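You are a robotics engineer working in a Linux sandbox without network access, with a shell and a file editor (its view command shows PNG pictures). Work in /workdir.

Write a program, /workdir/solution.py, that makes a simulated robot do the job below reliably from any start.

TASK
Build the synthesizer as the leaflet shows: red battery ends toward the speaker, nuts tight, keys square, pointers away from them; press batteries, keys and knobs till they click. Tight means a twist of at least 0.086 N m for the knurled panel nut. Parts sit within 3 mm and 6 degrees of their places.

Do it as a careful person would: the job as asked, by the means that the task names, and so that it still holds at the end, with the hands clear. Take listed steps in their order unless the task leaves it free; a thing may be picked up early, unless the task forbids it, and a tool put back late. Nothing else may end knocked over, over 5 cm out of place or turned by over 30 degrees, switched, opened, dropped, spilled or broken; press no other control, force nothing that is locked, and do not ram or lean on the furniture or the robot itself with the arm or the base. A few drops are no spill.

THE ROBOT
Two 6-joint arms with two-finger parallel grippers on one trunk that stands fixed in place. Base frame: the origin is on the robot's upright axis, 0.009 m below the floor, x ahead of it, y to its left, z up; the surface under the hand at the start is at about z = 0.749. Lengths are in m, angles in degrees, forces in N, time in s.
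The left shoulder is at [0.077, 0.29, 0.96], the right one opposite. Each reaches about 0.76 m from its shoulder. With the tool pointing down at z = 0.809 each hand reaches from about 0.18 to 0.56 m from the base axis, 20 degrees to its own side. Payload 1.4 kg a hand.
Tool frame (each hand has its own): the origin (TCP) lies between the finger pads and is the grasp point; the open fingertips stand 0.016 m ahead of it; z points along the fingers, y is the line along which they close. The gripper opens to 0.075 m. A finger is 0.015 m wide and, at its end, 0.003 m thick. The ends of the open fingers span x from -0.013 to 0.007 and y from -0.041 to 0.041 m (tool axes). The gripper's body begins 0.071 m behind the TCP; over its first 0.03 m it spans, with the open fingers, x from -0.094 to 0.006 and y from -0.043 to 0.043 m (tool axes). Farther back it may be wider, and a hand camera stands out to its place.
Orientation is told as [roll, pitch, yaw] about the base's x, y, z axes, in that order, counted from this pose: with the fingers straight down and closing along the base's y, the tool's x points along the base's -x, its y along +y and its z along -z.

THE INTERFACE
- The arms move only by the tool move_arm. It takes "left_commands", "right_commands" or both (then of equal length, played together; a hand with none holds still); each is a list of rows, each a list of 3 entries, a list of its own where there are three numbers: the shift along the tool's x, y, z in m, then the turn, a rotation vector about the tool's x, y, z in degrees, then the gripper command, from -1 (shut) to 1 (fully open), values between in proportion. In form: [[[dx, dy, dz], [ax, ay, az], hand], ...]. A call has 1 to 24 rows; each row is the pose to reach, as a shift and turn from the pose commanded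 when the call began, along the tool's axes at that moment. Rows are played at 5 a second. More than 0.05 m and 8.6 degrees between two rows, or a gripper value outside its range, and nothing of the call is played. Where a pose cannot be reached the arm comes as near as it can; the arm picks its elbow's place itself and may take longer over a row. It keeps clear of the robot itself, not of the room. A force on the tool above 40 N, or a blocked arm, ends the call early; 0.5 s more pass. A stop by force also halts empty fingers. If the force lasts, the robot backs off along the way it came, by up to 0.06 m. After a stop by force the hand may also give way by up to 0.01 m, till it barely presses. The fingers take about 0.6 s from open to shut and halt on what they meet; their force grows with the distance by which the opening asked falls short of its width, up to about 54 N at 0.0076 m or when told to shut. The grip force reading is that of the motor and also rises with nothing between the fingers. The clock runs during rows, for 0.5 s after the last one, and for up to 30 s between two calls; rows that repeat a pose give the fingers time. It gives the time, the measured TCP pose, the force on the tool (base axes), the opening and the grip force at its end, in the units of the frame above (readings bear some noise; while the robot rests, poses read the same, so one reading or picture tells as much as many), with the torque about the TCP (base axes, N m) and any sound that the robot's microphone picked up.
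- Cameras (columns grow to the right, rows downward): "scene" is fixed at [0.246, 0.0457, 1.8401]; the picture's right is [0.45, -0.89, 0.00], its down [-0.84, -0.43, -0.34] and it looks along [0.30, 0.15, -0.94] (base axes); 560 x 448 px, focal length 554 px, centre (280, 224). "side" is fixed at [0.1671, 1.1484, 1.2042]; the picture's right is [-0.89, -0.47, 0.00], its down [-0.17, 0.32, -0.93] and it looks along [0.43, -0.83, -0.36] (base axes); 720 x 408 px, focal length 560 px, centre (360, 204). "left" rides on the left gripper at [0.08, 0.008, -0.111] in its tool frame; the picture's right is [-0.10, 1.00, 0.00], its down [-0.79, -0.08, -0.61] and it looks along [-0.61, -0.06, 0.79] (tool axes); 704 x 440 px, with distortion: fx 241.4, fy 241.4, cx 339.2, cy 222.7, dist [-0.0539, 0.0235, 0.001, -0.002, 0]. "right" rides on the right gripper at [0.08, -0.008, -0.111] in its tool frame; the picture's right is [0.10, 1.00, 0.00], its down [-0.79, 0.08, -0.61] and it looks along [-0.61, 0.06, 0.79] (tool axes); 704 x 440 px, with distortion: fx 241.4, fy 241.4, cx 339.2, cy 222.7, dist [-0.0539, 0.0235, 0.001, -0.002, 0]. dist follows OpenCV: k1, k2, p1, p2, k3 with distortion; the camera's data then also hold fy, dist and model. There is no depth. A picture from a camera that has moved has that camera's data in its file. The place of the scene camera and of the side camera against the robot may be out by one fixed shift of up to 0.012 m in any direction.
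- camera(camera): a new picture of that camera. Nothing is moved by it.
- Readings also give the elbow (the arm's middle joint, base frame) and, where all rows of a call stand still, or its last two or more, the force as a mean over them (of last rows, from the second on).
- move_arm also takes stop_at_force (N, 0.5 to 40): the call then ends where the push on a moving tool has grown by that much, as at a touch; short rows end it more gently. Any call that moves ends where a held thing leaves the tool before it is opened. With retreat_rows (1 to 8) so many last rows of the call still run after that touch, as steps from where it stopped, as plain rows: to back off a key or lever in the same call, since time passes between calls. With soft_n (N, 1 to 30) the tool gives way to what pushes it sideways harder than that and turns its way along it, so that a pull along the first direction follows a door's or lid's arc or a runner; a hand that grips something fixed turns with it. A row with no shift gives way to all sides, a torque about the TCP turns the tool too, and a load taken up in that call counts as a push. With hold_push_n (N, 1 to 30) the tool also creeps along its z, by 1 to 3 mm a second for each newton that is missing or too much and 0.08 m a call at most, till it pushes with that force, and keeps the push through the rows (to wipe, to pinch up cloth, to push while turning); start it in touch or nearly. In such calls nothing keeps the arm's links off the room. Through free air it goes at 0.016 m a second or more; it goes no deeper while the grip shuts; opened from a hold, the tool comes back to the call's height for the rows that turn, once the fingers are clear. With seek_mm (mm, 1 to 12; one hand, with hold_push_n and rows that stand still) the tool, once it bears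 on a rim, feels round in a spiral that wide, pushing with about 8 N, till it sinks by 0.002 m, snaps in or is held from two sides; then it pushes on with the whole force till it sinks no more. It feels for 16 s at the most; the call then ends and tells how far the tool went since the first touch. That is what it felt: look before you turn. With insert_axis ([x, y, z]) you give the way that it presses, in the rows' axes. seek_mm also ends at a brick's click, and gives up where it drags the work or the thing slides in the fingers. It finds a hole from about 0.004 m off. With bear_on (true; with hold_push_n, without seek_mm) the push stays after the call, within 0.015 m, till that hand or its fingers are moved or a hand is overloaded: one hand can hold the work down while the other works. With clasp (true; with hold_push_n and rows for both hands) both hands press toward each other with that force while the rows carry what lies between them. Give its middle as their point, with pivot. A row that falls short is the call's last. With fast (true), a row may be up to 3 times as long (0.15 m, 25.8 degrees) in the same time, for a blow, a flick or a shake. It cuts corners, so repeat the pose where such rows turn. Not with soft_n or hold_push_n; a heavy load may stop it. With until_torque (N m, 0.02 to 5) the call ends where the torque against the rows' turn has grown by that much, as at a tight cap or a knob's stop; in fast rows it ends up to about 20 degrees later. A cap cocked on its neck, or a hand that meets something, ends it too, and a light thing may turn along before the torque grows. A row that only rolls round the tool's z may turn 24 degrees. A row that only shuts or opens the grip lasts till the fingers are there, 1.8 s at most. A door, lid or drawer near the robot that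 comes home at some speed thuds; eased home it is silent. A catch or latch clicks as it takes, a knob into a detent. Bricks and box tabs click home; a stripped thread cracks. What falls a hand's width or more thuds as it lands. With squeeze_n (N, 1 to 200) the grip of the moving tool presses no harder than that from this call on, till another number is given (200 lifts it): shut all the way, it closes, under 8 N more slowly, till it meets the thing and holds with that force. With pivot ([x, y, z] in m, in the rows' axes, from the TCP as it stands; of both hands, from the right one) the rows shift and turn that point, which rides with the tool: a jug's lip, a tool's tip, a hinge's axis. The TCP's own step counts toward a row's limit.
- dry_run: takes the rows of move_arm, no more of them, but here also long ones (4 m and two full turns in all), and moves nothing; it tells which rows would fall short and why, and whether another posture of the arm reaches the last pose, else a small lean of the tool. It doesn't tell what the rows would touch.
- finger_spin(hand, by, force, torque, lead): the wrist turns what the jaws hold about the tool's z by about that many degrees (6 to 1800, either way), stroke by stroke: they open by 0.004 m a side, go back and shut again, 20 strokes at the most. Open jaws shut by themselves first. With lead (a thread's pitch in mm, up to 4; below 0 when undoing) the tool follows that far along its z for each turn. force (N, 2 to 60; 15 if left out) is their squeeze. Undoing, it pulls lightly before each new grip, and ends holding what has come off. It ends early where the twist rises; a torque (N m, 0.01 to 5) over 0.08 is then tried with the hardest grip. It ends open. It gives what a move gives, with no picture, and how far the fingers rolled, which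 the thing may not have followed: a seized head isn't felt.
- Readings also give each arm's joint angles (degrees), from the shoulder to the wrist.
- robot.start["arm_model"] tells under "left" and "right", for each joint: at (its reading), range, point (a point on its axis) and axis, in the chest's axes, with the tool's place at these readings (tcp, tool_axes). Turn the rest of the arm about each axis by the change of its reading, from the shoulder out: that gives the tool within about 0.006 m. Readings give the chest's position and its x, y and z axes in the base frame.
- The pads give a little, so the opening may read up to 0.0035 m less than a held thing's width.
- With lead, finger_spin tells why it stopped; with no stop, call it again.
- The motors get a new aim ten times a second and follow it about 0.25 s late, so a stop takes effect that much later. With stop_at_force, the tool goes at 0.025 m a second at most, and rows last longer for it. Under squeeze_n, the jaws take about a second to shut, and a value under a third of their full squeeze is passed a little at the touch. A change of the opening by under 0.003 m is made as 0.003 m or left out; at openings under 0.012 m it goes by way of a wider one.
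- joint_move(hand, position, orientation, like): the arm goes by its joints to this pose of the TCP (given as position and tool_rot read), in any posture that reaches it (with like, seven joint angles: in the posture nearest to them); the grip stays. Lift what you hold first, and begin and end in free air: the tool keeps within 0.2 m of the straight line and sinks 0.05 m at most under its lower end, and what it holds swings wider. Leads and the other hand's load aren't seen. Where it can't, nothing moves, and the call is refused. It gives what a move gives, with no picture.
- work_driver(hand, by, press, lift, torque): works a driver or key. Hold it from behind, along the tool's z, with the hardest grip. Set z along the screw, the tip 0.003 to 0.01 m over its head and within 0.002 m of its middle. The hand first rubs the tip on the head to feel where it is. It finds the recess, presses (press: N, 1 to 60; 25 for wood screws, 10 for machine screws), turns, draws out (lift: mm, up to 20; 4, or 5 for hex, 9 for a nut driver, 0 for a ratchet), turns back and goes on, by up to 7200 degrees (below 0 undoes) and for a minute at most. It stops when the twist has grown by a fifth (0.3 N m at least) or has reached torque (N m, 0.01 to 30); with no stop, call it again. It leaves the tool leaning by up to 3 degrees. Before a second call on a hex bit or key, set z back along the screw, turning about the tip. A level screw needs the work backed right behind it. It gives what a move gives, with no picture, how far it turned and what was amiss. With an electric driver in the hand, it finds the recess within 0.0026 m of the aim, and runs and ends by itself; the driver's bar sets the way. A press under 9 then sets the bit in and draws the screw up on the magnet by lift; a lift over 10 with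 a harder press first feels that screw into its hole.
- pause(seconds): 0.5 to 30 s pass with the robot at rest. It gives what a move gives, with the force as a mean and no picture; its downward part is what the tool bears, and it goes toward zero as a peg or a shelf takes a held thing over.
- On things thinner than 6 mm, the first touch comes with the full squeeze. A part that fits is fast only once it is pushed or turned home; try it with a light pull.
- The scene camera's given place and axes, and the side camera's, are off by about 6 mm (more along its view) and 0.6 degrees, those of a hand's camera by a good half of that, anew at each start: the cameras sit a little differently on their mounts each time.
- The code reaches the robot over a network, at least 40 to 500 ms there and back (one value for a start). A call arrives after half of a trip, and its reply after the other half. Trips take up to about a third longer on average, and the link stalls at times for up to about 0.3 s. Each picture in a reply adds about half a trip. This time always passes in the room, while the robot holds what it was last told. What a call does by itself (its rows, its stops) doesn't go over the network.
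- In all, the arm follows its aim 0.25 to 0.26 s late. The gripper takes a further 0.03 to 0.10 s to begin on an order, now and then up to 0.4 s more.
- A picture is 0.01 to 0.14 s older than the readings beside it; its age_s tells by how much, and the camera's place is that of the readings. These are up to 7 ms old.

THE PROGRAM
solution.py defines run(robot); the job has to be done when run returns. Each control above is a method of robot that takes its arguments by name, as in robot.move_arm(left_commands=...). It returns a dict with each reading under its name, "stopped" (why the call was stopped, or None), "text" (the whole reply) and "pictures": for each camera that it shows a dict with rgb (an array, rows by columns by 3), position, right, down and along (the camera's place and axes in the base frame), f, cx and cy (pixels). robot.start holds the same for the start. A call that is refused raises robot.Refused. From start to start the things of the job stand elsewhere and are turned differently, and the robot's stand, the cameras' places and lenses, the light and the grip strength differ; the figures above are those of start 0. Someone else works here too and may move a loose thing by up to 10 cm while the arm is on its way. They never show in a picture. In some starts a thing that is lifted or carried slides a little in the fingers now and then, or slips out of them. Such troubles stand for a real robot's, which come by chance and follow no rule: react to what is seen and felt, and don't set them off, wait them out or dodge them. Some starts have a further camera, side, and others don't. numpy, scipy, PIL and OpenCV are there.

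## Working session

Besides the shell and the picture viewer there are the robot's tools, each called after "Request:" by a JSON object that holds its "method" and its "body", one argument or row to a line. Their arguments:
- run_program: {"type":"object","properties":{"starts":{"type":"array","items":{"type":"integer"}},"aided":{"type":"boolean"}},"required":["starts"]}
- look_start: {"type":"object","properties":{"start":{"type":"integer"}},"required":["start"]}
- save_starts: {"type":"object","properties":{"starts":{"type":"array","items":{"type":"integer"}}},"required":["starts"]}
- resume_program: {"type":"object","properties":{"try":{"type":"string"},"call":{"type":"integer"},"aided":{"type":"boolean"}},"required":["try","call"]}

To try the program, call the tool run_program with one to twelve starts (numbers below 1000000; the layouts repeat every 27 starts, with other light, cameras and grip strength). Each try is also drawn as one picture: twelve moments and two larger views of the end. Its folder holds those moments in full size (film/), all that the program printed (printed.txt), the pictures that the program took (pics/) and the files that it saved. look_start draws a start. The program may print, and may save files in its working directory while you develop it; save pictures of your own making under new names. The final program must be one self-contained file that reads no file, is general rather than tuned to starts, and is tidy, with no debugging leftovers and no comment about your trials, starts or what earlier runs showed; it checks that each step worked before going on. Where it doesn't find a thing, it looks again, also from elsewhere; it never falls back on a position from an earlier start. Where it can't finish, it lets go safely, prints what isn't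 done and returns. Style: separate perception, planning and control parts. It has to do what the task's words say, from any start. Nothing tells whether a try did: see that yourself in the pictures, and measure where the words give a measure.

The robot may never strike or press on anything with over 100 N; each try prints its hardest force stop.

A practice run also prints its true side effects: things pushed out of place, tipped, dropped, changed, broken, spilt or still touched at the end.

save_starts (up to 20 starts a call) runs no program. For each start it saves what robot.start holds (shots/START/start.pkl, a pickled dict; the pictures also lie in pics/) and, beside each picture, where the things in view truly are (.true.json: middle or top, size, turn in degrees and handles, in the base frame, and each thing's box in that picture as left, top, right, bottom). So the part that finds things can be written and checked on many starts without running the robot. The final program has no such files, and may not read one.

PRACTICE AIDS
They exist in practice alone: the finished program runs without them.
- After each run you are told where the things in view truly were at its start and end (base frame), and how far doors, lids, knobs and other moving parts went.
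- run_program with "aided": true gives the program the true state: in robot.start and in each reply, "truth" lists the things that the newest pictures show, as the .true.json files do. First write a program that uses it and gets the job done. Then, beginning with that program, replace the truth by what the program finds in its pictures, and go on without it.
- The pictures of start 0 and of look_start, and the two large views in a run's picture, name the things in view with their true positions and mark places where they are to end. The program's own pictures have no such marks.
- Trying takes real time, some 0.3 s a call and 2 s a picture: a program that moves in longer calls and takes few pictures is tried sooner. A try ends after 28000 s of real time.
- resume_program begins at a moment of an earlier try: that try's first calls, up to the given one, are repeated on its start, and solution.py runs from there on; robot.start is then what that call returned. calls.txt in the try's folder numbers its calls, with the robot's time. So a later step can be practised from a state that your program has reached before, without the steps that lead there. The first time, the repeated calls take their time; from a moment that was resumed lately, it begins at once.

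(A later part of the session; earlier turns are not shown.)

```bash
cd /workdir && cat parts/d_scene.py parts/e_find.py
```

```text
def read_tool(reply, side):
    """The tool's pose as the motors read it."""
    rotation = Rotation.from_euler("xyz", reply[side + "_tool_rot"], degrees=True).as_matrix()
    return pose(rotation, np.multiply(reply[side + "_position"], 1000)) @ FINGERS_DOWN


Shot = namedtuple("Shot", "side picture joints opening")
View = namedtuple("View", "picture camera")


class Scene:
    """All that is known about the arms, their cameras and the things on the table."""
    TABLE_HEIGHT = 743

    def __init__(self, start):
        self.belief = belief = Belief()
        self.arms = {side: ArmModel(belief, side) for side in SHOULDERS}
        self.mounts, self.cameras, self.fingers = {}, {}, {}
        self.table = Body(belief, "table").put(None, shift(z=self.TABLE_HEIGHT), doubt((0, 0, 10), 0))
        self.trays = [Body(belief, side + " tray", tray_shape(side)) for side in SHOULDERS]
        self.plinth = Body(belief, "plinth", plinth_shape())
        self.batteries = [Body(belief, "battery", battery_shape()) for _ in HOLDERS]
        self.speaker = Body(belief, "speaker", speaker_shape())
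        self.board = Body(belief, "circuit board", board_shape())
        self.panel = Body(belief, "front panel", panel_shape())
        self.nuts = [Body(belief, "nut", nut_shape()) for _ in STUDS]
        self.knobs = [Body(belief, colour + " knob", knob_shape(colour)) for colour in KNOB_PLACES]
        self.keys = [Body(belief, "key", key_shape()) for _ in KEY_PLACES]
        self.parts = [self.plinth, *self.batteries, self.speaker, self.board, self.panel,
                      *self.nuts, *self.knobs, *self.keys]
        self.readings = start
        self.catch_up()
        for side, arm in self.arms.items():
            self.mounts[side] = inv(read_tool(start, side)) @ Picture(start["pictures"][side]).reported
            self.cameras[side] = Body(belief, "camera").put(arm, self.mounts[side], doubt((2, 2, 4), 0.25))
            self.fingers[side] = Body(belief, "fingers").put(arm, np.eye(4), doubt(0.3, 0.1))

    def catch_up(self):
        """Sets the arms' models to the latest readings."""
        for side, arm in self.arms.items():
            arm.read(solve_joints(side, read_tool(self.readings, side)), 1000 * self.readings[side + "_opening"])

    def shot(self, side, data):
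        picture = Picture(data)
        joints = solve_joints(side, picture.reported @ inv(self.mounts[side]))
        return Shot(side, picture, joints, self.arms[side].opening)

    def recall(self, shot):
        """Sets the arm's model to the moment of a shot; gives the picture with the camera's pose."""
        self.arms[shot.side].read(shot.joints, shot.opening)
        return View(shot.picture, self.cameras[shot.side].pose)

    def mask_gripper(self, shot):
        shot.picture.covered[:] = 0
        shot.picture.cover(finger_shape(round(shot.opening)), inv(self.cameras[shot.side].local))

    def known(self, without=None):
        return [body for body in self.trays + self.parts if body.parent and body is not without]

    def layers(self):
        """The plinth and the long parts on it, topmost first."""
        return [body for body in (self.panel, self.board) if body.parent is self.plinth] + [self.plinth]

    def floor(self, points, without=None):
        """The height of the topmost known surface at each point of the table."""
        points = np.c_[points[:, :2], np.full(len(points), self.table.pose[Z, 3])]
        above = points.mean(0) + 1e5 * UP
        depth, _ = trace(self.placed(shift(*above), without), points - above)
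        return points[:, Z] + 1e5 * (1 - np.minimum(depth, 1))

    def placed(self, camera, without):
        """The shapes around, with their views in a camera."""
        return [(body.shape, inv(camera) @ body.pose) for body in self.known(without)]

    def measure(self, shot, body):
        """Fits a body to a shot; a fit far from what was expected scores less."""
        camera = self.cameras[shot.side]
        expected, _, spread = self.belief.expect(camera, body)
        fit = locate(shot.picture, body.shape, self.placed(camera.pose, body), expected, spread)
        return fit._replace(score=fit.score and fit.score / (1 + (self.belief.surprise(camera, body, fit) / 7) ** 4))

    def track(self, shot, body, least=0.42, share=0.0, leeway=None):
        """Corrects all estimates by a body's edges in a shot; gives the fit, or None if it isn't seen there.

        The leeway is how far the body may have moved; that is granted only where it fits clearly better.
        """
        fit = self.measure(shot, body)
        if leeway is not None:
            body.loosen(leeway)
            elsewhere = self.measure(shot, body)
            if elsewhere.score > max(fit.score + 0.07, least) and elsewhere.share > max(0.7 * fit.share, share):
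                fit = elsewhere
            else:
                body.loosen(-leeway)
        if fit.score < least or fit.share < share:
            return None
        self.belief.fuse(self.cameras[shot.side], body, fit)
        return fit

    def track_fingers(self, shot):
        """Finds how the camera sits on its hand from the fingers' outline."""
        self.fingers[shot.side].shape = finger_shape(shot.opening)
        return self.track(shot, self.fingers[shot.side], 0.6)
# =============================================================================
# Perception 3: finding things whose place is not known
# =============================================================================

SEARCHED = np.array([[140, -540], [880, 880]])
ON_FLOOR = ((3, 3, 0.4), (0.3, 0.3, 12))
PROPPED = ((3, 3, 3), (10, 10, 12))
AROUND = 9 * np.array([[0, 0, 1], [1, 0, 1], [-1, 0, 1], [0, 1, 1], [0, -1, 1]])
LONG_KINDS = ("tray", "plinth", "board", "panel")
RESTS = {"board": (14, doubt((10, 10, 7), (7, 5, 3))), "panel": (14, doubt((10, 10, 7), (6, 2, 3)))}

# How a kind stands out from above: weights of log red, green and blue, length, width, height.
Look = namedtuple("Look", "tint length width height")
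DARK = (-0.33, -0.33, -0.33)
LOOKS = {
    "tray": [Look((-1, 0, 0.3), 264, 250, 8)],
    "plinth": [Look((0, -0.6, -0.4), 262, 82, 14)],
    "board": [Look((-1, 1, 0), 252, 58, 20)],
    "panel": [Look(DARK, 252, 60, 20)],
    "speaker": [Look(DARK, 33, 33, 22)],
    "battery": [Look((-1, 1, 0), 38, 15, 12)],
    "red knob": [Look((1, -1, 0), 20, 20, 12)],
    "yellow knob": [Look((0.3, 0.7, -1), 20, 20, 12)],
    "green knob": [Look((-0.7, 1, -0.3), 20, 20, 12)],
    "blue knob": [Look((-0.7, -0.3, 1), 20, 20, 12)],
    "key": [Look((-0.3, 0, 1.3), 20, 20, 14)],
    "nut": [Look(DARK, 6, 6, 21), Look(DARK, 6, 6, 13), Look((-2, 0, 2), 16, 16, 10), Look(DARK, 16, 16, 12),
            Look((0, 0, 1), 16, 16, 16)]}


def slopes_from_above(views, tint, height, cell):
    """The direction in which a tint grows sharply, on a level grid, averaged over views; and the grid's corner."""
    eyes = np.array([camera[:2, 3] for _, camera in views])
    low, high = np.maximum(eyes.min(0) - 430, SEARCHED[0]), np.minimum(eyes.max(0) + 430, SEARCHED[1])
    x, y = np.meshgrid(*(np.arange(a + 1.5 * cell, b, 4 * cell) for a, b in zip(low, high)), indexing="ij")
    total, count = 0, 0.05
    for picture, camera in views:
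        points = carry(inv(camera), np.dstack([x, y, np.full(x.shape, height)]))
        weight = cv2.erode(picture.shows(points) * ((camera[Z, 3] - height) / norm(points, axis=2)) ** 4,
                           cv2.getStructuringElement(cv2.MORPH_CROSS, (3, 3)))
        weight, pixels = (cv2.resize(a.astype(np.float32), None, fx=4, fy=4) for a in (weight, picture.project(points)))
        value = cv2.GaussianBlur(picture.sample(pixels, picture.log_blur(1.0) @ np.float32(tint)), (0, 0), 0.8)
        along_x, along_y = np.gradient(value)
        total = total + np.array([along_x, along_y]) * (weight / (cv2.magnitude(along_x, along_y) + 0.05))
        count = count + weight
    return total / count, low


def candidates(views, look, table, most):
    """The places on the table that stand out with this look on all four sides, as (merit, pose), best first."""
    cell = 4 if look.length > 100 else 1.5
    slopes, corner = slopes_from_above(views, look.tint, table[Z, 3] + look.height, cell)
    rows, columns = slopes.shape[1:]
    half = np.array([look.length, look.width]) / 2 / cell
    border = int(norm(half)) + 2
    slopes = np.pad(slopes, ((0, 0), (border, border), (border, border)))
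    best, best_yaw = np.zeros((2, rows, columns), np.float32)
    for yaw in [0] if look.length == look.width else range(-90, 90, 3 if look.length > 100 else 15):
        sides = []
        for quarter in range(4):
            out, along = turn(Z, yaw + 90 * quarter)[:2, :2].T.astype(np.float32)
            inward = cv2.dilate(-out[X] * slopes[X] - out[Y] * slopes[Y], np.ones((3, 3) if half[0] > 3 else (1, 1)))
            marks = np.linspace(-0.85, 0.85, 7) if look.length > 100 else np.linspace(-0.4, 0.4, 3)
            offsets = np.rint(border + out * half[quarter % 2] + np.outer(marks, along) * half[1 - quarter % 2])
            sides.append(sum(inward[i:i + rows, j:j + columns] for i, j in offsets.astype(int)) / len(marks))
        merit = np.sqrt(np.sqrt(np.prod(np.maximum(sides, 0.02), 0)))
        best_yaw[merit > best] = yaw
        best = np.maximum(best, merit)
    peaks = np.argwhere((best >= cv2.dilate(best, np.ones((13, 13)))) & (best > 0.08))
    peaks = sorted(map(tuple, peaks), key=lambda peak: -best[peak])[:most]
    return [(best[peak], table @ shift(*corner + np.multiply(peak, cell)) @ turn(Z, best_yaw[peak])) for peak in peaks]


def clearness(view, points):
    """Grows with the share of the points that a view shows, and with their nearness."""
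    points = carry(inv(view.camera), points)
    return (view.picture.shows(points) / np.sqrt(norm(points, axis=1))).mean()


def resting_ways(kind):
    """The ways in which a small part may rest: orientation, deviations, and how much less likely it is."""
    headings, halves = turn(Z, np.arange(0, 360, 45)), turn(Z, np.arange(0, 180, 30))
    upright = turn(Z, [0, 30, 60] if kind == "key" else [0])
    if kind == "battery":
        ways = [(combine(turn(Z, [0, 180]), shift(6)), PROPPED, 0)]
    elif kind == "speaker":
        ways = [(upright, ON_FLOOR, 0), (upright, PROPPED, 0.03), (combine(headings, turn(Y, 45)), PROPPED, 0.03),
                (combine(turn(Y, 180)), ON_FLOOR, 0.15)]
    else:
        ways = [(upright, ON_FLOOR, 0), (combine(headings if kind == "nut" else halves, turn(Y, 90)), ON_FLOOR, 0.02),
                (combine(headings, turn(Y, 30), turn(Z, [0, 45] if kind == "key" else 0)), PROPPED, 0.06)]
        ways += [(combine(turn(Y, 180)), ON_FLOOR, 0.1)] * (kind == "nut")
    return [(rest, deviations, handicap) for rests, deviations, handicap in ways for rest in rests]


Sighting = namedtuple("Sighting", "score place spread")


class Finder:
    """Tries shapes at the candidate places and keeps what fits the pictures best."""
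    LEAST, SURE = 0.33, 0.45

    def __init__(self, scene):
        self.scene = scene
        self.mistaken = []

    def long_thing(self, body, shots, rise=0):
        """Finds a tray, the plinth, the board or the panel, even before the arms' errors are known."""
        scene = self.scene
        body.parent = None
        views = [scene.recall(shot) for shot in shots]
        groups = [[index] for index in range(len(shots))]
        groups += [[index for index, shot in enumerate(shots) if shot.side == side] for side in SHOULDERS]
        height, spread = RESTS.get(body.kind, (0, doubt((12, 12, 0), (0, 0, 3))))
        rivals = [tray.pose[:3, 3] for tray in scene.trays if tray.parent and body.kind == "tray"]
        trials = []
        for group in filter(None, groups):
            found = candidates([views[index] for index in group], LOOKS[body.kind][0], shift(z=rise) @ scene.table.pose, 4)
            for merit, place in found:
                marks = carry(place @ shift(z=height), body.shape.centres)
                nearest = sorted(group, key=lambda index: -clearness(views[index], marks))[:3]
                trials += [(merit, shots[index], inv(scene.table.pose) @ place) for index in nearest
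                           if all(norm(place[:3, 3] - rival) > 200 for rival in rivals)]
        best = (0.5, None, None)
        for count, (_, shot, place) in enumerate(sorted(trials, key=lambda trial: -trial[0])):
            if count >= 8 and best[0] > 0.66:
                break
            scene.recall(shot)
            for local in combine(place, shift(z=height), turn(Z, [0, 90, -90] if body.kind == "tray" else [0, 180])):
                if body.kind != "tray" or local[X, X] > 0.7:
                    fit = scene.measure(shot, body.put(scene.table, local, spread))
                    best = max(best, (fit.score - 0.6 * max(0.45 - fit.share, 0), shot, local), key=lambda trial: trial[0])
        body.parent = None
        if best[1]:
            scene.recall(best[1])
            scene.track(best[1], body.put(scene.table, best[2], spread))
        return bool(best[1])

    def examine(self, part, shape, views, place, spread):
        """Fits one guess to each of the views in turn."""
        scores, slack = [], doubt(0.5, 0.2)
        for picture, camera in views:
            expected, others = inv(camera) @ place, self.scene.placed(camera, part)
            fit = locate(picture, shape, others, expected, spread + slack)
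            scores.append(fit.score * min(fit.share / 0.5, 1) * min(likeness(picture, shape, fit.view, others) + 0.3, 1))
            if np.mean(scores) < 0.15:
                break
            if fit.score > 0.25:
                gain = spread @ inv(np.eye(6) + fit.information @ (spread + slack))
                place = moved(place, gain @ (fit.information @ twist_between(expected, fit.view) + fit.pull))
                spread = spread - gain @ fit.information @ spread
        return Sighting(sum(scores) / max(len(views), 1), place, (spread + spread.T) / 2)

    def identify(self, part, views, spot):
        """How well a small part fits near a spot, resting in the likeliest way."""
        around = carry(spot, AROUND)
        views = [view for view in views if view.picture.shows(carry(inv(view.camera), around)).all()]
        views = sorted(views, key=lambda view: norm(view.camera[:3, 3] - spot[:3, 3]))[:3]
        shape = Shape(part.shape.solids[:1]) if part.kind == "knob" else part.shape
        floors = self.scene.floor(around, part)
        uneven = np.ptp(floors) > 2
        best = Sighting(0, spot, None)
        for rest, deviations, handicap in resting_ways(part.kind):
            if deviations is PROPPED and not uneven and part.shape.radius < 15:
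                continue
            for floor in (floors.min(), floors.max()) if uneven and deviations is ON_FLOOR else [floors.min()]:
                place = spot @ rest
                place[Z, 3] = floor - carry(rest, shape.points)[:, Z].min()
                trial = self.examine(part, shape, views, place, doubt(*deviations, place))
                best = max(best, trial._replace(score=trial.score - handicap), key=lambda sighting: sighting.score)
        return best._replace(place=self.oriented(part, views, best.place))

    def oriented(self, part, views, place):
        """Settles what the outline leaves open: which end has the bore, and where the pointer is."""
        if part.kind == "battery":
            return aligned(shift(*place[:3, 3]) @ turn(Z, heading(place[:3, X])), place[:3, X] * [1, 1, 0], place[:3, X])
        if part.kind in ("key", "knob"):
            flipped, end = place @ turn(X, 180), part.shape.points[:, Z].max()
            if self.bore(views, place, end) - self.bore(views, flipped, end) > 0.6 * place[Z, Z]:
                place = flipped
        if part.kind == "knob":
            channel = 1 if part.name == "red knob" else 0
            stripe = sum(weight * np.log(colours[..., channel] + 20).mean(0)
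                         for weight, colours in self.circles(views, place, (3.5, 5, 6.5), 8.4))
            place = place @ turn(Z, 5 * np.argmax(stripe * (-1 if part.name == "yellow knob" else 1)))
        return place

    @staticmethod
    def circles(views, place, radii, height):
        """For each view of a part's top face: how squarely it is seen, and its colours along circles."""
        points = np.multiply.outer(radii, turn(Z, np.arange(0, 360, 5))[:, :3, Y]) + height * UP
        for picture, camera in views:
            facing = unit(carry(inv(place), camera[:3, 3])[0] - height * UP)[Z]
            if facing > 0.2:
                yield facing, picture.sample(picture.project(carry(inv(camera) @ place, points)))

    def bore(self, views, place, height):
        """Above zero where the top face is dark in its middle, below zero where it is plain."""
        return sum(weight * np.clip(np.diff(np.log(np.median(colours.max(2), axis=1) + 10))[0] - 0.3, -0.3, 0.6)
                   for weight, colours in self.circles(views, place, (1.6, 6), height))

    def sightings(self, part, views, count, near, rise):
        """Tries a small part at the spots that look most like it, lying that high above the table."""
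        scene, found = self.scene, []
        spots = sum((candidates(views, look, shift(z=rise) @ scene.table.pose, 100) for look in LOOKS[part.name]), [])
        if not spots:
            return found
        centres = np.array([spot[:3, 3] for _, spot in spots])
        heights = np.max([scene.floor(centres + offset) for offset in AROUND], 0) - centres[:, Z]
        merits = np.array([merit for merit, _ in spots]) - 0.3 * (abs(heights) > TRAY_HEIGHT + 2)
        if near is not None:
            merits -= np.minimum(norm((centres - near)[:, :2], axis=1) / 600, 0.2)
        for wrong in self.mistaken:
            merits -= 0.3 * (norm((centres - wrong)[:, :2], axis=1) < 12)
        for _ in range(count + 1 + len(LOOKS[part.name])):
            best = merits.argmax()
            if merits[best] > 0.15:
                sighting = self.identify(part, views, spots[best][1])
                found.append(sighting._replace(score=sighting.score + 0.5 * (merits[best] - 0.55)))
                merits[norm(centres - centres[best], axis=1) < 8] = 0
        return found

    def small_parts(self, parts, views, guesses=()):
        """Finds parts that are all alike; guesses are poses at which the first of them is expected."""
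        scene, part, missing = self.scene, parts[0], list(parts)
        near = part.pose[:3, 3] if part.parent else None
        for each in parts:
            each.parent = None
        found = self.sightings(part, views, len(parts), near, 0)
        found += [self.examine(part, part.shape, views, guess, doubt(1.5, 5)) for guess in guesses]
        if sum(sighting.score > self.SURE for sighting in found) < len(parts):
            top = scene.layers()[0]
            found += self.sightings(part, views, 1, near, top.shape.solids[0].points[:, Z].max() + top.local[Z, 3] - 4)
        for score, place, spread in sorted(found, key=lambda sighting: -sighting.score):
            gaps = [body.shape.distance(carry(inv(body.pose), place[:3, 3]), 9)[0]
                    for body in scene.known() if body.kind not in LONG_KINDS]
            if missing and score > self.LEAST and min(gaps, default=9) > 3:
                spread = spread + doubt((2, 2, 0.3), (0.3, 0.3, 3), place)
                missing.pop(0).put(scene.table, inv(scene.table.pose) @ place, spread)
        return not missing
```

```bash
cd /workdir && cat parts/f_plan.py parts/g_control.py
```

```text
# =============================================================================
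# Planning: which hand takes a part how, and whether it is set down on the way
# =============================================================================

JOINT_LOW, JOINT_HIGH = np.array([-100, -60, 27, -86, -86, -115]), np.array([100, 112, 160, 86, 86, 115])
CHEST_FRONT = 168
TABLE_BEFORE_TRAYS = 150
JAW_PLAY = 12
HOVER = 35

# grips: tool poses in the part's frame; eased: the same, no flatter than the table allows.
Grasps = namedtuple("Grasps", "grips eased width opening cost")
Move = namedtuple("Move", "cost side grasp goal final")


def pinches(places, width, cost=0.0, steepest=50, overlap=4.5, play=JAW_PLAY):
    """Grasps that close along the y of each place, from all tilts about that line."""
    tilts = np.arange(-steepest, steepest + 1, 5 if steepest <= 60 else 10)
    grips, eased = (combine(places, turn(Y, angles), FINGERS_DOWN, shift(z=overlap - FINGERTIP))
                    for angles in (tilts, tilts if steepest <= 60 else tilts.clip(-38, 38)))
    cost = np.add.outer(np.broadcast_to(cost, len(places)), (abs(tilts) - 45).clip(0) / 10).ravel()
    return Grasps(grips, eased, np.full(len(grips), width), np.full(len(grips), min(width + play, 75)), cost)


@functools.cache
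def grasps_for(kind):
    round_about, square, both_ways = (turn(Z, np.arange(0, 360, step)) for step in (15, 90, 180))
    if kind == "plinth":
        families = [pinches(combine(shift(HOLDERS[1] + 17, 0, 26.5), both_ways), 21, steepest=30)]
    elif kind == "battery":
        rolls = np.arange(-30, 31, 10)
        families = [pinches(combine(turn(X, rolls), shift(z=1), both_ways), 14, np.repeat(abs(rolls) / 15, 2)),
                    pinches(combine(shift(z=1), turn(Z, [90, 270])), 50, 3)]
    elif kind == "board":
        switches = combine(shift([-40, 0, 40], -14, 8.5), square)
        stems = combine(shift(*np.transpose(KEY_PLACES + list(KNOB_PLACES.values())), 17), round_about)
        families = [pinches(switches, 13.4, abs(switches[:, X, 3]) / 30, 55),
                    pinches(stems, 6, 3 + abs(stems[:, X, 3]) / 15, 55, play=16)]
    elif kind == "panel":
        rolled = [shift(y=29 * np.sign(roll)) @ turn(X, roll) @ shift(y=-29 * np.sign(roll)) for roll in range(-8, 9, 4)]
        places = combine(shift(np.arange(-100, 101, 20), 0, 3), rolled, both_ways)
        flat = combine(shift(np.arange(-60, 61, 20), 0, 3), both_ways)
        families = [pinches(places, 58, (places[:, X, 3] / 55) ** 2 + lean(places) / 4, 50),
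                    pinches(flat, 58, 2 + (flat[:, X, 3] / 45) ** 2, 0, overlap=2.5)]
    elif kind == "speaker":
        families = [pinches(combine(shift(z=6), round_about), 40, steepest=140)]
    else:
        families = [pinches(combine(shift(z=2), square if kind == "key" else round_about), 17.5, steepest=140)]
    return Grasps(*(np.concatenate(field) for field in zip(*families)))


def pick_out(grasps, which):
    return Grasps(*(field[which] for field in grasps))


class Planner:
    RELAY_COST = 2.0

    def __init__(self, scene):
        self.scene = scene

    def strain(self, side, tools):
        """How near tool poses bring an arm to its limits; inf where it can't go."""
        joints = self.scene.arms[side].reading_for(tools)
        room = np.nan_to_num(np.minimum(joints - JOINT_LOW, JOINT_HIGH - joints), nan=-1)
        hindmost = carry(tools, [[102, 0, -136], [-94, 0, -71], [-44, 0, -166]])[..., X].min(-1)
        return np.where((room.min(-1) > 0) & (hindmost > CHEST_FRONT), np.exp(-room.clip(0) / 10).sum(-1), np.inf)

    def crowding(self, tools, openings, without):
        """How near the open hand comes to things at these poses; very high where it would meet them."""
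        points, room = hand_points(openings)
        points = carry(tools, points).reshape(-1, 3)
        gap = np.minimum(points[:, Z] - self.scene.table.pose[Z, 3], 12)
        for body in self.scene.known(without):
            near = np.flatnonzero(in_bounds(points, carry(body.pose, body.shape.points), 12))
            gap[near] = np.minimum(gap[near], body.shape.distance(carry(inv(body.pose), points[near]), 12))
        gap = gap.reshape(room.shape) - room
        return 0.05 * np.exp(-gap.clip(0) / 2).sum(1) + 10 * (0.3 - gap.min(1)).clip(0)

    def effort(self, side, places, grips, openings, without, steep):
        """The cost of holding a part with each grip (columns) at each place (rows)."""
        tools = combine(places, grips)
        cost = self.strain(side, tools) + (np.degrees(np.arccos(-tools[:, Z, Z].clip(-1, 1))) / steep) ** 2
        cost[tools[:, Z, Z] > -0.5] = np.inf
        able = np.isfinite(cost)
        cost[able] += self.crowding(tools[able], np.resize(openings, len(tools))[able], without)
        return cost.reshape(-1, len(grips))

    def free_room(self, without):
        """A function that tells how far points lie from the nearest thing, tray rim or edge of the table."""
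        cell, corner = 4, SEARCHED[0]

        def cells(points):
            return np.rint((points[..., :2] - corner) / cell).astype(np.int32)

        free = np.zeros(cells(SEARCHED[1])[::-1], np.uint8)
        rims = [carry(tray.pose @ shift(-ahead), tray.shape.solids[0].points)
                for ahead in (0, TABLE_BEFORE_TRAYS) for tray in self.scene.trays if tray.parent]
        cv2.fillConvexPoly(free, cv2.convexHull(cells(np.vstack(rims))), 1)
        for body in self.scene.known(without):
            for solid in body.shape.solids:
                is_floor = body.kind == "tray" and solid.colour != "pine"
                cv2.drawContours(free, [cv2.convexHull(cells(carry(body.pose, solid.points)))], 0, 0, 1 if is_floor else -1)
        room = cell * cv2.distanceTransform(np.pad(free[1:-1, 1:-1], 1), cv2.DIST_L2, 3).T
        return lambda points: room[tuple(np.moveaxis(cells(points).clip(0, np.subtract(room.shape, 1)), -1, 0))]

    def spots(self, part, yaw, room):
        """Upright poses all over the table for a part with this yaw, and the room that each has around it."""
        x, y = np.mgrid[220:560:12, -420:620:12].reshape(2, -1)
        low, high = part.shape.points.min(0), part.shape.points.max(0)
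        places = shift(x, y, self.scene.floor(np.c_[x, y], part) - low[Z]) @ turn(Z, yaw)
        footprint = itertools.product(*(np.linspace(a, b, 2 + int((b - a) / 25)) for a, b in zip(low[:2], high)), [0])
        return places, room(carry(places, list(footprint))).min(1)

    def stations(self, part):
        """Free poses to set a part down at, before either arm and between the two."""
        room, result = self.free_room(part), []
        for yaw in range(0, 360, 30):
            places, margin = self.spots(part, yaw, room)
            for wish in ((300, 0), (400, 300), (400, -300)):
                cost = norm(places[:, :2, 3] - wish, axis=1) + 4 * (45 - margin).clip(0) + 1000 * (margin < 16)
                result += [places[cost.argmin()]] * int(cost.min() < 1000)
        return np.array(result)

    def work_places(self):
        """Poses for the plinth, best first, at which both hands reach its parts and can stand over its studs."""
        plinth = self.scene.plinth
        room, options = self.free_room(plinth), []
        for yaw in range(-135, -44, 15):
            places, margin = self.spots(plinth, yaw, room)
            marks = carry(places, [[STUDS[0], 0, 0], [STUDS[1], 0, 0], [0, 0, 0]])[..., :2]
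            left, right = (norm(marks - shoulder[:2], axis=2) for shoulder in SHOULDERS.values())
            cost = (10 * (np.minimum(left, right) - 420).clip(0).sum(1) + 3 * (left[:, 2] - 400).clip(0) + right[:, 2]
                    + 10 * (290 - marks[..., X]).clip(0).sum(1) + 6 * (45 - margin).clip(0) + 1000 * (margin < 16))
            options.append((cost.min() + 2 * abs(yaw + 90), places[cost.argmin()]))
        options.sort(key=lambda option: option[0])
        return np.array([place for cost, place in options if cost < options[0][0] + 40])

    def next_move(self, part, goals, shunned=()):
        """The cheapest way to bring a part to one of its goals, or else to a station from which that is easier."""
        grasps = grasps_for(part.kind)
        take, seat, moves = {}, {}, []
        for side in SHOULDERS:
            take[side] = self.effort(side, part.pose, grasps.grips, grasps.opening, None, 45)[0] + grasps.cost
            for tool in shunned:
                take[side] += 4 * np.exp(-3 * ((part.pose @ grasps.grips - tool)[:, :3, :3] ** 2).sum((1, 2)))
            seat[side] = self.effort(side, shift(z=2) @ goals, grasps.grips, grasps.opening - 4, part, 22)
            moves.append(self.cheapest(side, grasps, goals, take[side] + seat[side] + 5 * (lean(part.pose) > 15), True))
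        if min(move.cost for move in moves) > self.RELAY_COST + 1:
            stations = self.stations(part)
            onward = np.full(len(stations), 30.0)
            for side in SHOULDERS:
                finish = seat[side].min(0) + grasps.cost
                best = np.argsort(finish)[:40]
                retake = self.effort(side, stations, grasps.grips[best], grasps.opening[best], part, 45)
                onward = np.minimum(onward, (retake + finish[best]).min(1))
            for side in SHOULDERS:
                best = np.argsort(take[side])[:40]
                lay = self.effort(side, stations, grasps.eased[best], grasps.opening[best], part, 60)
                total = take[side][best] + lay + onward[:, None] + self.RELAY_COST
                moves.append(self.cheapest(side, pick_out(grasps, best), stations, total, False))
        return min(moves, key=lambda move: move.cost)

    def slide(self, part, goals):
        """Where a flat part is easier to take after a short slide on its rests, and how the fingertips slide it."""
        grasps = grasps_for(part.kind)
        x, y = np.mgrid[-36:37:18, -10:11:10].reshape(2, -1)
        changes = combine(shift(x, y), turn(Z, [-10, 0, 10]))
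        targets, gain = part.pose @ changes, np.inf
        for side in SHOULDERS:
            finish = self.effort(side, shift(z=2) @ goals, grasps.grips, grasps.opening - 4, part, 22).min(0) + grasps.cost
            able = finish < 12
            take = self.effort(side, targets, grasps.grips[able], grasps.opening[able], part, 45)
            gain = np.minimum(gain, (take + finish[able]).min(1, initial=30))
        gain += norm(carry(changes, part.shape.centres) - part.shape.centres, axis=2).mean(1) / 40
        for body in self.scene.known(part):
            if body.kind != "tray":
                points = carry(inv(targets) @ body.pose, body.shape.points) * [1, 1, 0]
                gain += part.shape.distance(points.reshape(-1, 3), 2).reshape(len(targets), -1).min(1) * -0.3 + 0.6
        off_rests = abs(carry(inv(self.scene.trays[1].pose), targets[:, :3, 3]) - PANEL_REST)[:, :2] - [12, 48]
        gain += off_rests.clip(0).sum(1) * (off_rests.max(1).min() < 0)
        x, y = np.mgrid[-30:31:15, -16:17:8].reshape(2, -1)
        touches = pinches(combine(shift(x, y, 3), turn(Z, range(0, 360, 15))), 0, overlap=-3, play=30)
        ends = np.array([part.pose, targets[gain.argmin()]])
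        moves = [self.cheapest(side, touches, ends[1:], norm(touches.grips[None, :, :2, 3] / [40, 15], axis=2)
                               + self.effort(side, ends, touches.grips, 30, part, 45).sum(0), False) for side in SHOULDERS]
        move = min(moves, key=lambda option: option.cost)
        return move._replace(cost=gain.min() + move.cost / 10)

    def fingertips_on(self, part):
        """How shut fingertips best stand on the top of a part."""
        top = shift(*part.pose[:2, 3], carry(part.pose, part.shape.solids[0].points)[:, Z].max())[None]
        touches = pinches(turn(Z, range(0, 360, 15)), 0, steepest=20, overlap=-1.5, play=0)
        moves = []
        for side, shoulder in SHOULDERS.items():
            askew = abs(wrapped(heading(-touches.grips[:, :3, X]) - heading(top[0, :3, 3] - shoulder)))
            cost = self.effort(side, top, touches.grips, 0, part, 10) + askew / 60 + norm(top[0, :3, 3] - shoulder) / 200
            moves.append(self.cheapest(side, touches, top, cost, True))
        return min(moves, key=lambda move: move.cost)

    def vantage(self, side, target, swing):
        """A tool pose, turned by about swing, from which the camera sees a point well; and its cost."""
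        height = max(self.scene.table.pose[Z, 3] + 100, target[Z] + 65)
        turns = np.array([1, 0.6, 0.3, 0]) * swing
        stands = combine(shift(*target[:2], height), turn(Z, heading(target - SHOULDERS[side])), shift(range(-240, 41, 20)))
        tools = np.array([combine(stands, turn(Y, range(-36, 13, 6)), turn(Z, angle), shift(30), FINGERS_DOWN)
                          for angle in turns])
        seen = carry(inv(tools @ self.scene.mounts[side]), target)[..., 0, :]
        cost = (self.strain(side, tools) + norm(seen, axis=-1) / 100 + 2 * norm(unit(seen)[..., :2] - [0, -0.35], axis=-1)
                + abs(turns - swing)[:, None] / 40)
        return cost.min(), tools.reshape(-1, 4, 4)[cost.argmin()]

    @staticmethod
    def cheapest(side, grasps, places, cost, final):
        place, grasp = np.unravel_index(cost.argmin(), cost.shape)
        return Move(cost[place, grasp], side, pick_out(grasps, grasp), places[place], final)
# =============================================================================
# Control: moving one arm
# =============================================================================

class Setback(Exception):
    """A step has not worked; the job looks again and tries anew."""


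class Displaced(Setback):
    """The plinth has been moved."""


class Lost(Exception):
    """The job can't go on."""


class Arm:
    """The joints are soft and stick, so fine moves carry a small, fading shake that works them loose."""
    FRICTION = np.array([0.3, 0.75, -0.55, 0.35, 0.45, 0.35])
    STIFFNESS = np.array([80, 80, 80, 10, 10, 5])
    TRAVEL_HEIGHT = 95

    def __init__(self, robot, scene, side):
        self.robot, self.scene, self.side = robot, scene, side
        self.model = scene.arms[side]
        self.aim, self.aim_known = self.model.reading, False
        self.droop = np.array([0, 0, -0.2, 0.1, -0.05, 0])
        self.opening = 75
        self.load = None
        self.snapped = False

    def tool_at(self, joints):
        return joint_frames(self.side, joints)[-1]

    def order(self, control, **arguments):
        try:
            reply = self.scene.readings = control(**arguments)
        except self.robot.Refused as refusal:
            raise Setback(str(refusal)) from refusal
        self.scene.catch_up()
        self.snapped |= any(sound in str(reply.get("heard")) for sound in ("snap", "click"))
        if reply["stopped"]:
            self.aim, self.aim_known = self.model.reading, False
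            raise Setback(reply["stopped"])

    def play(self, path, **options):
        """Plays joint angles, one set to a row."""
        for first in range(0, len(path), 24):
            batch, start = path[first:first + 24], self.tool_at(self.aim)
            twists = [twist_between(start, self.tool_at(joints)) for joints in batch]
            rows = [[(t[:3] / 1000).tolist(), np.degrees(t[3:]).tolist(), self.opening / 37.5 - 1] for t in twists]
            self.order(self.robot.move_arm, **{self.side + "_commands": rows}, **options)
            self.aim = batch[-1]

    def steps(self, waypoints, mm=40, degrees=7):
        """The way from the present aim through the waypoints, cut into rows."""
        path = []
        for start, end in zip([self.aim, *waypoints], waypoints):
            tools = [self.tool_at(joints) for joints in np.linspace(start, end, 5)]
            twists = np.array([twist_between(a, b) for a, b in zip(tools, tools[1:])])
            count = 4 * max(norm(twists[:, :3], axis=1).max() / mm, np.degrees(norm(twists[:, 3:], axis=1)).max() / degrees)
            path += list(np.linspace(start, end, int(np.ceil(count - 1e-3)) + 1)[1:])
        return path

    def raised(self, joints, mm):
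        """Joint angles for the tool that much higher; at full stretch the shoulder lifts it."""
        higher = solve_joints(self.side, shift(z=mm) @ self.tool_at(joints))
        if ((higher > JOINT_LOW - 1) & (higher < JOINT_HIGH + 1)).all():
            return higher
        reach = norm((self.tool_at(joints)[:3, 3] - SHOULDERS[self.side])[:2])
        return joints - np.eye(6)[1] * np.degrees(mm / reach)

    def aloft(self, joints):
        """The same posture, raised till hand and load pass over everything."""
        points = hand_points(75)[0]
        if self.load:
            points = np.vstack([points, carry(self.load.local, self.load.shape.points)])
        lowest = carry(self.model.askew @ self.tool_at(joints + self.model.errors[0]), points)[:, Z].min()
        return self.raised(joints, max(self.scene.table.pose[Z, 3] + self.TRAVEL_HEIGHT - lowest, 0))

    def jump(self, joints):
        """A move in free air that needs no knowledge of the present aim."""
        tool = self.tool_at(joints)
        angles = Rotation.from_matrix((tool @ FINGERS_DOWN)[:3, :3]).as_euler("xyz", degrees=True)
        self.order(self.robot.joint_move, hand=self.side, position=(tool[:3, 3] / 1000).tolist(),
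                   orientation=angles.tolist())
        self.aim, self.aim_known = joints, True

    def travel(self, joints):
        """Up, across and down."""
        if not self.aim_known:
            self.play(self.steps([self.raised(self.aloft(self.aim), 20)]))
            self.jump(self.aim)
        across = np.linspace(self.aim, joints, 2 + int(abs(joints - self.aim).max() / 25))
        self.play(self.steps([self.aloft(between) for between in across] + [joints]) + [joints])
        self.aim_known = abs(self.aim - self.model.reading).max() < 4

    def hover(self, tool, height=HOVER):
        self.travel(self.raised(self.joints_for(tool), height))

    def lift(self, mm):
        self.play(self.steps([self.raised(self.aim, mm)], 12))

    def joints_for(self, tool):
        joints = self.model.reading_for(tool)
        if not np.isfinite(joints).all():
            raise Setback("out of reach")
        return joints + self.droop

    def shaken(self, path, strength=2.5):
        sizes = np.r_[np.full(len(path), strength), np.linspace(3, 0.8, 12), 0]
        rows = path + (path or [self.aim])[-1:] * 13
        return list(rows + np.outer(sizes * (-1) ** np.arange(len(rows), 0, -1), self.FRICTION))

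    def ease(self, tool, mm=8):
        """A slow, shaken move; gives by how much the tool has missed its aim."""
        self.play(self.shaken(self.steps([self.joints_for(tool)], mm, 2)))
        return self.model.pose[:3, 3] - tool[:3, 3]

    def settle(self, tool, within=0.6):
        """Brings the tool to a pose in free air, and learns how far the joints droop there."""
        for _ in range(3):
            miss = self.ease(tool)
            self.droop += 0.25 * (self.aim - self.model.reading - self.droop)
            if norm(miss) < within:
                break

    def open_to(self, opening):
        self.opening, self.load = opening, None
        self.play([self.aim] * 2)

    def grip(self, squeeze):
        """Shuts the jaws and gives their opening. A part that shifts as they close may stop the call."""
        self.opening, joints = 0, self.aim
        try:
            self.play([joints] * 2, squeeze_n=squeeze)
        except Setback:
            self.play([joints] * 4, squeeze_n=squeeze)
        return self.model.opening

    def yielding(self, force):
        """How far the joints give way while the fingertips push with this force."""
        frames = joint_frames(self.side, self.model.reading)
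        tip = carry(frames[-1], [0, 0, FINGERTIP])[0]
        return np.degrees(np.r_[force, np.cross(tip, force)] @ joint_twists(frames) / 1000 / self.STIFFNESS)

    def press(self, forces):
        """Pushes down harder and harder till something snaps home, and eases off again."""
        touching = self.model.reading + self.droop
        for force in forces:
            if not self.snapped:
                self.play(self.steps([touching + self.yielding(-force * UP)], 6, 3))
        self.play(self.steps([touching], 12, 4))

    def wind(self, path):
        """Turns what the jaws hold along a path, leading the joints by their friction; tells whether it resisted."""
        try:
            self.play(list(path + 0.8 * abs(self.FRICTION) * np.tanh(np.gradient(path, axis=0) / 0.15))[1:], until_torque=0.11)
        except Setback:
            return True
        return False

    def wrench(self, joints, twist):
        """Turns on clockwise in small steps; tells whether the wrist came to bear this twist, friction aside."""
        self.play([joints] * 2, squeeze_n=200)
        for _ in range(10):
            self.play([self.aim + 0.7 * np.eye(6)[5]] * 2)
            if np.radians((self.aim - self.model.reading - self.FRICTION)[5]) * self.STIFFNESS[5] > twist:
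                return True
        return False
```

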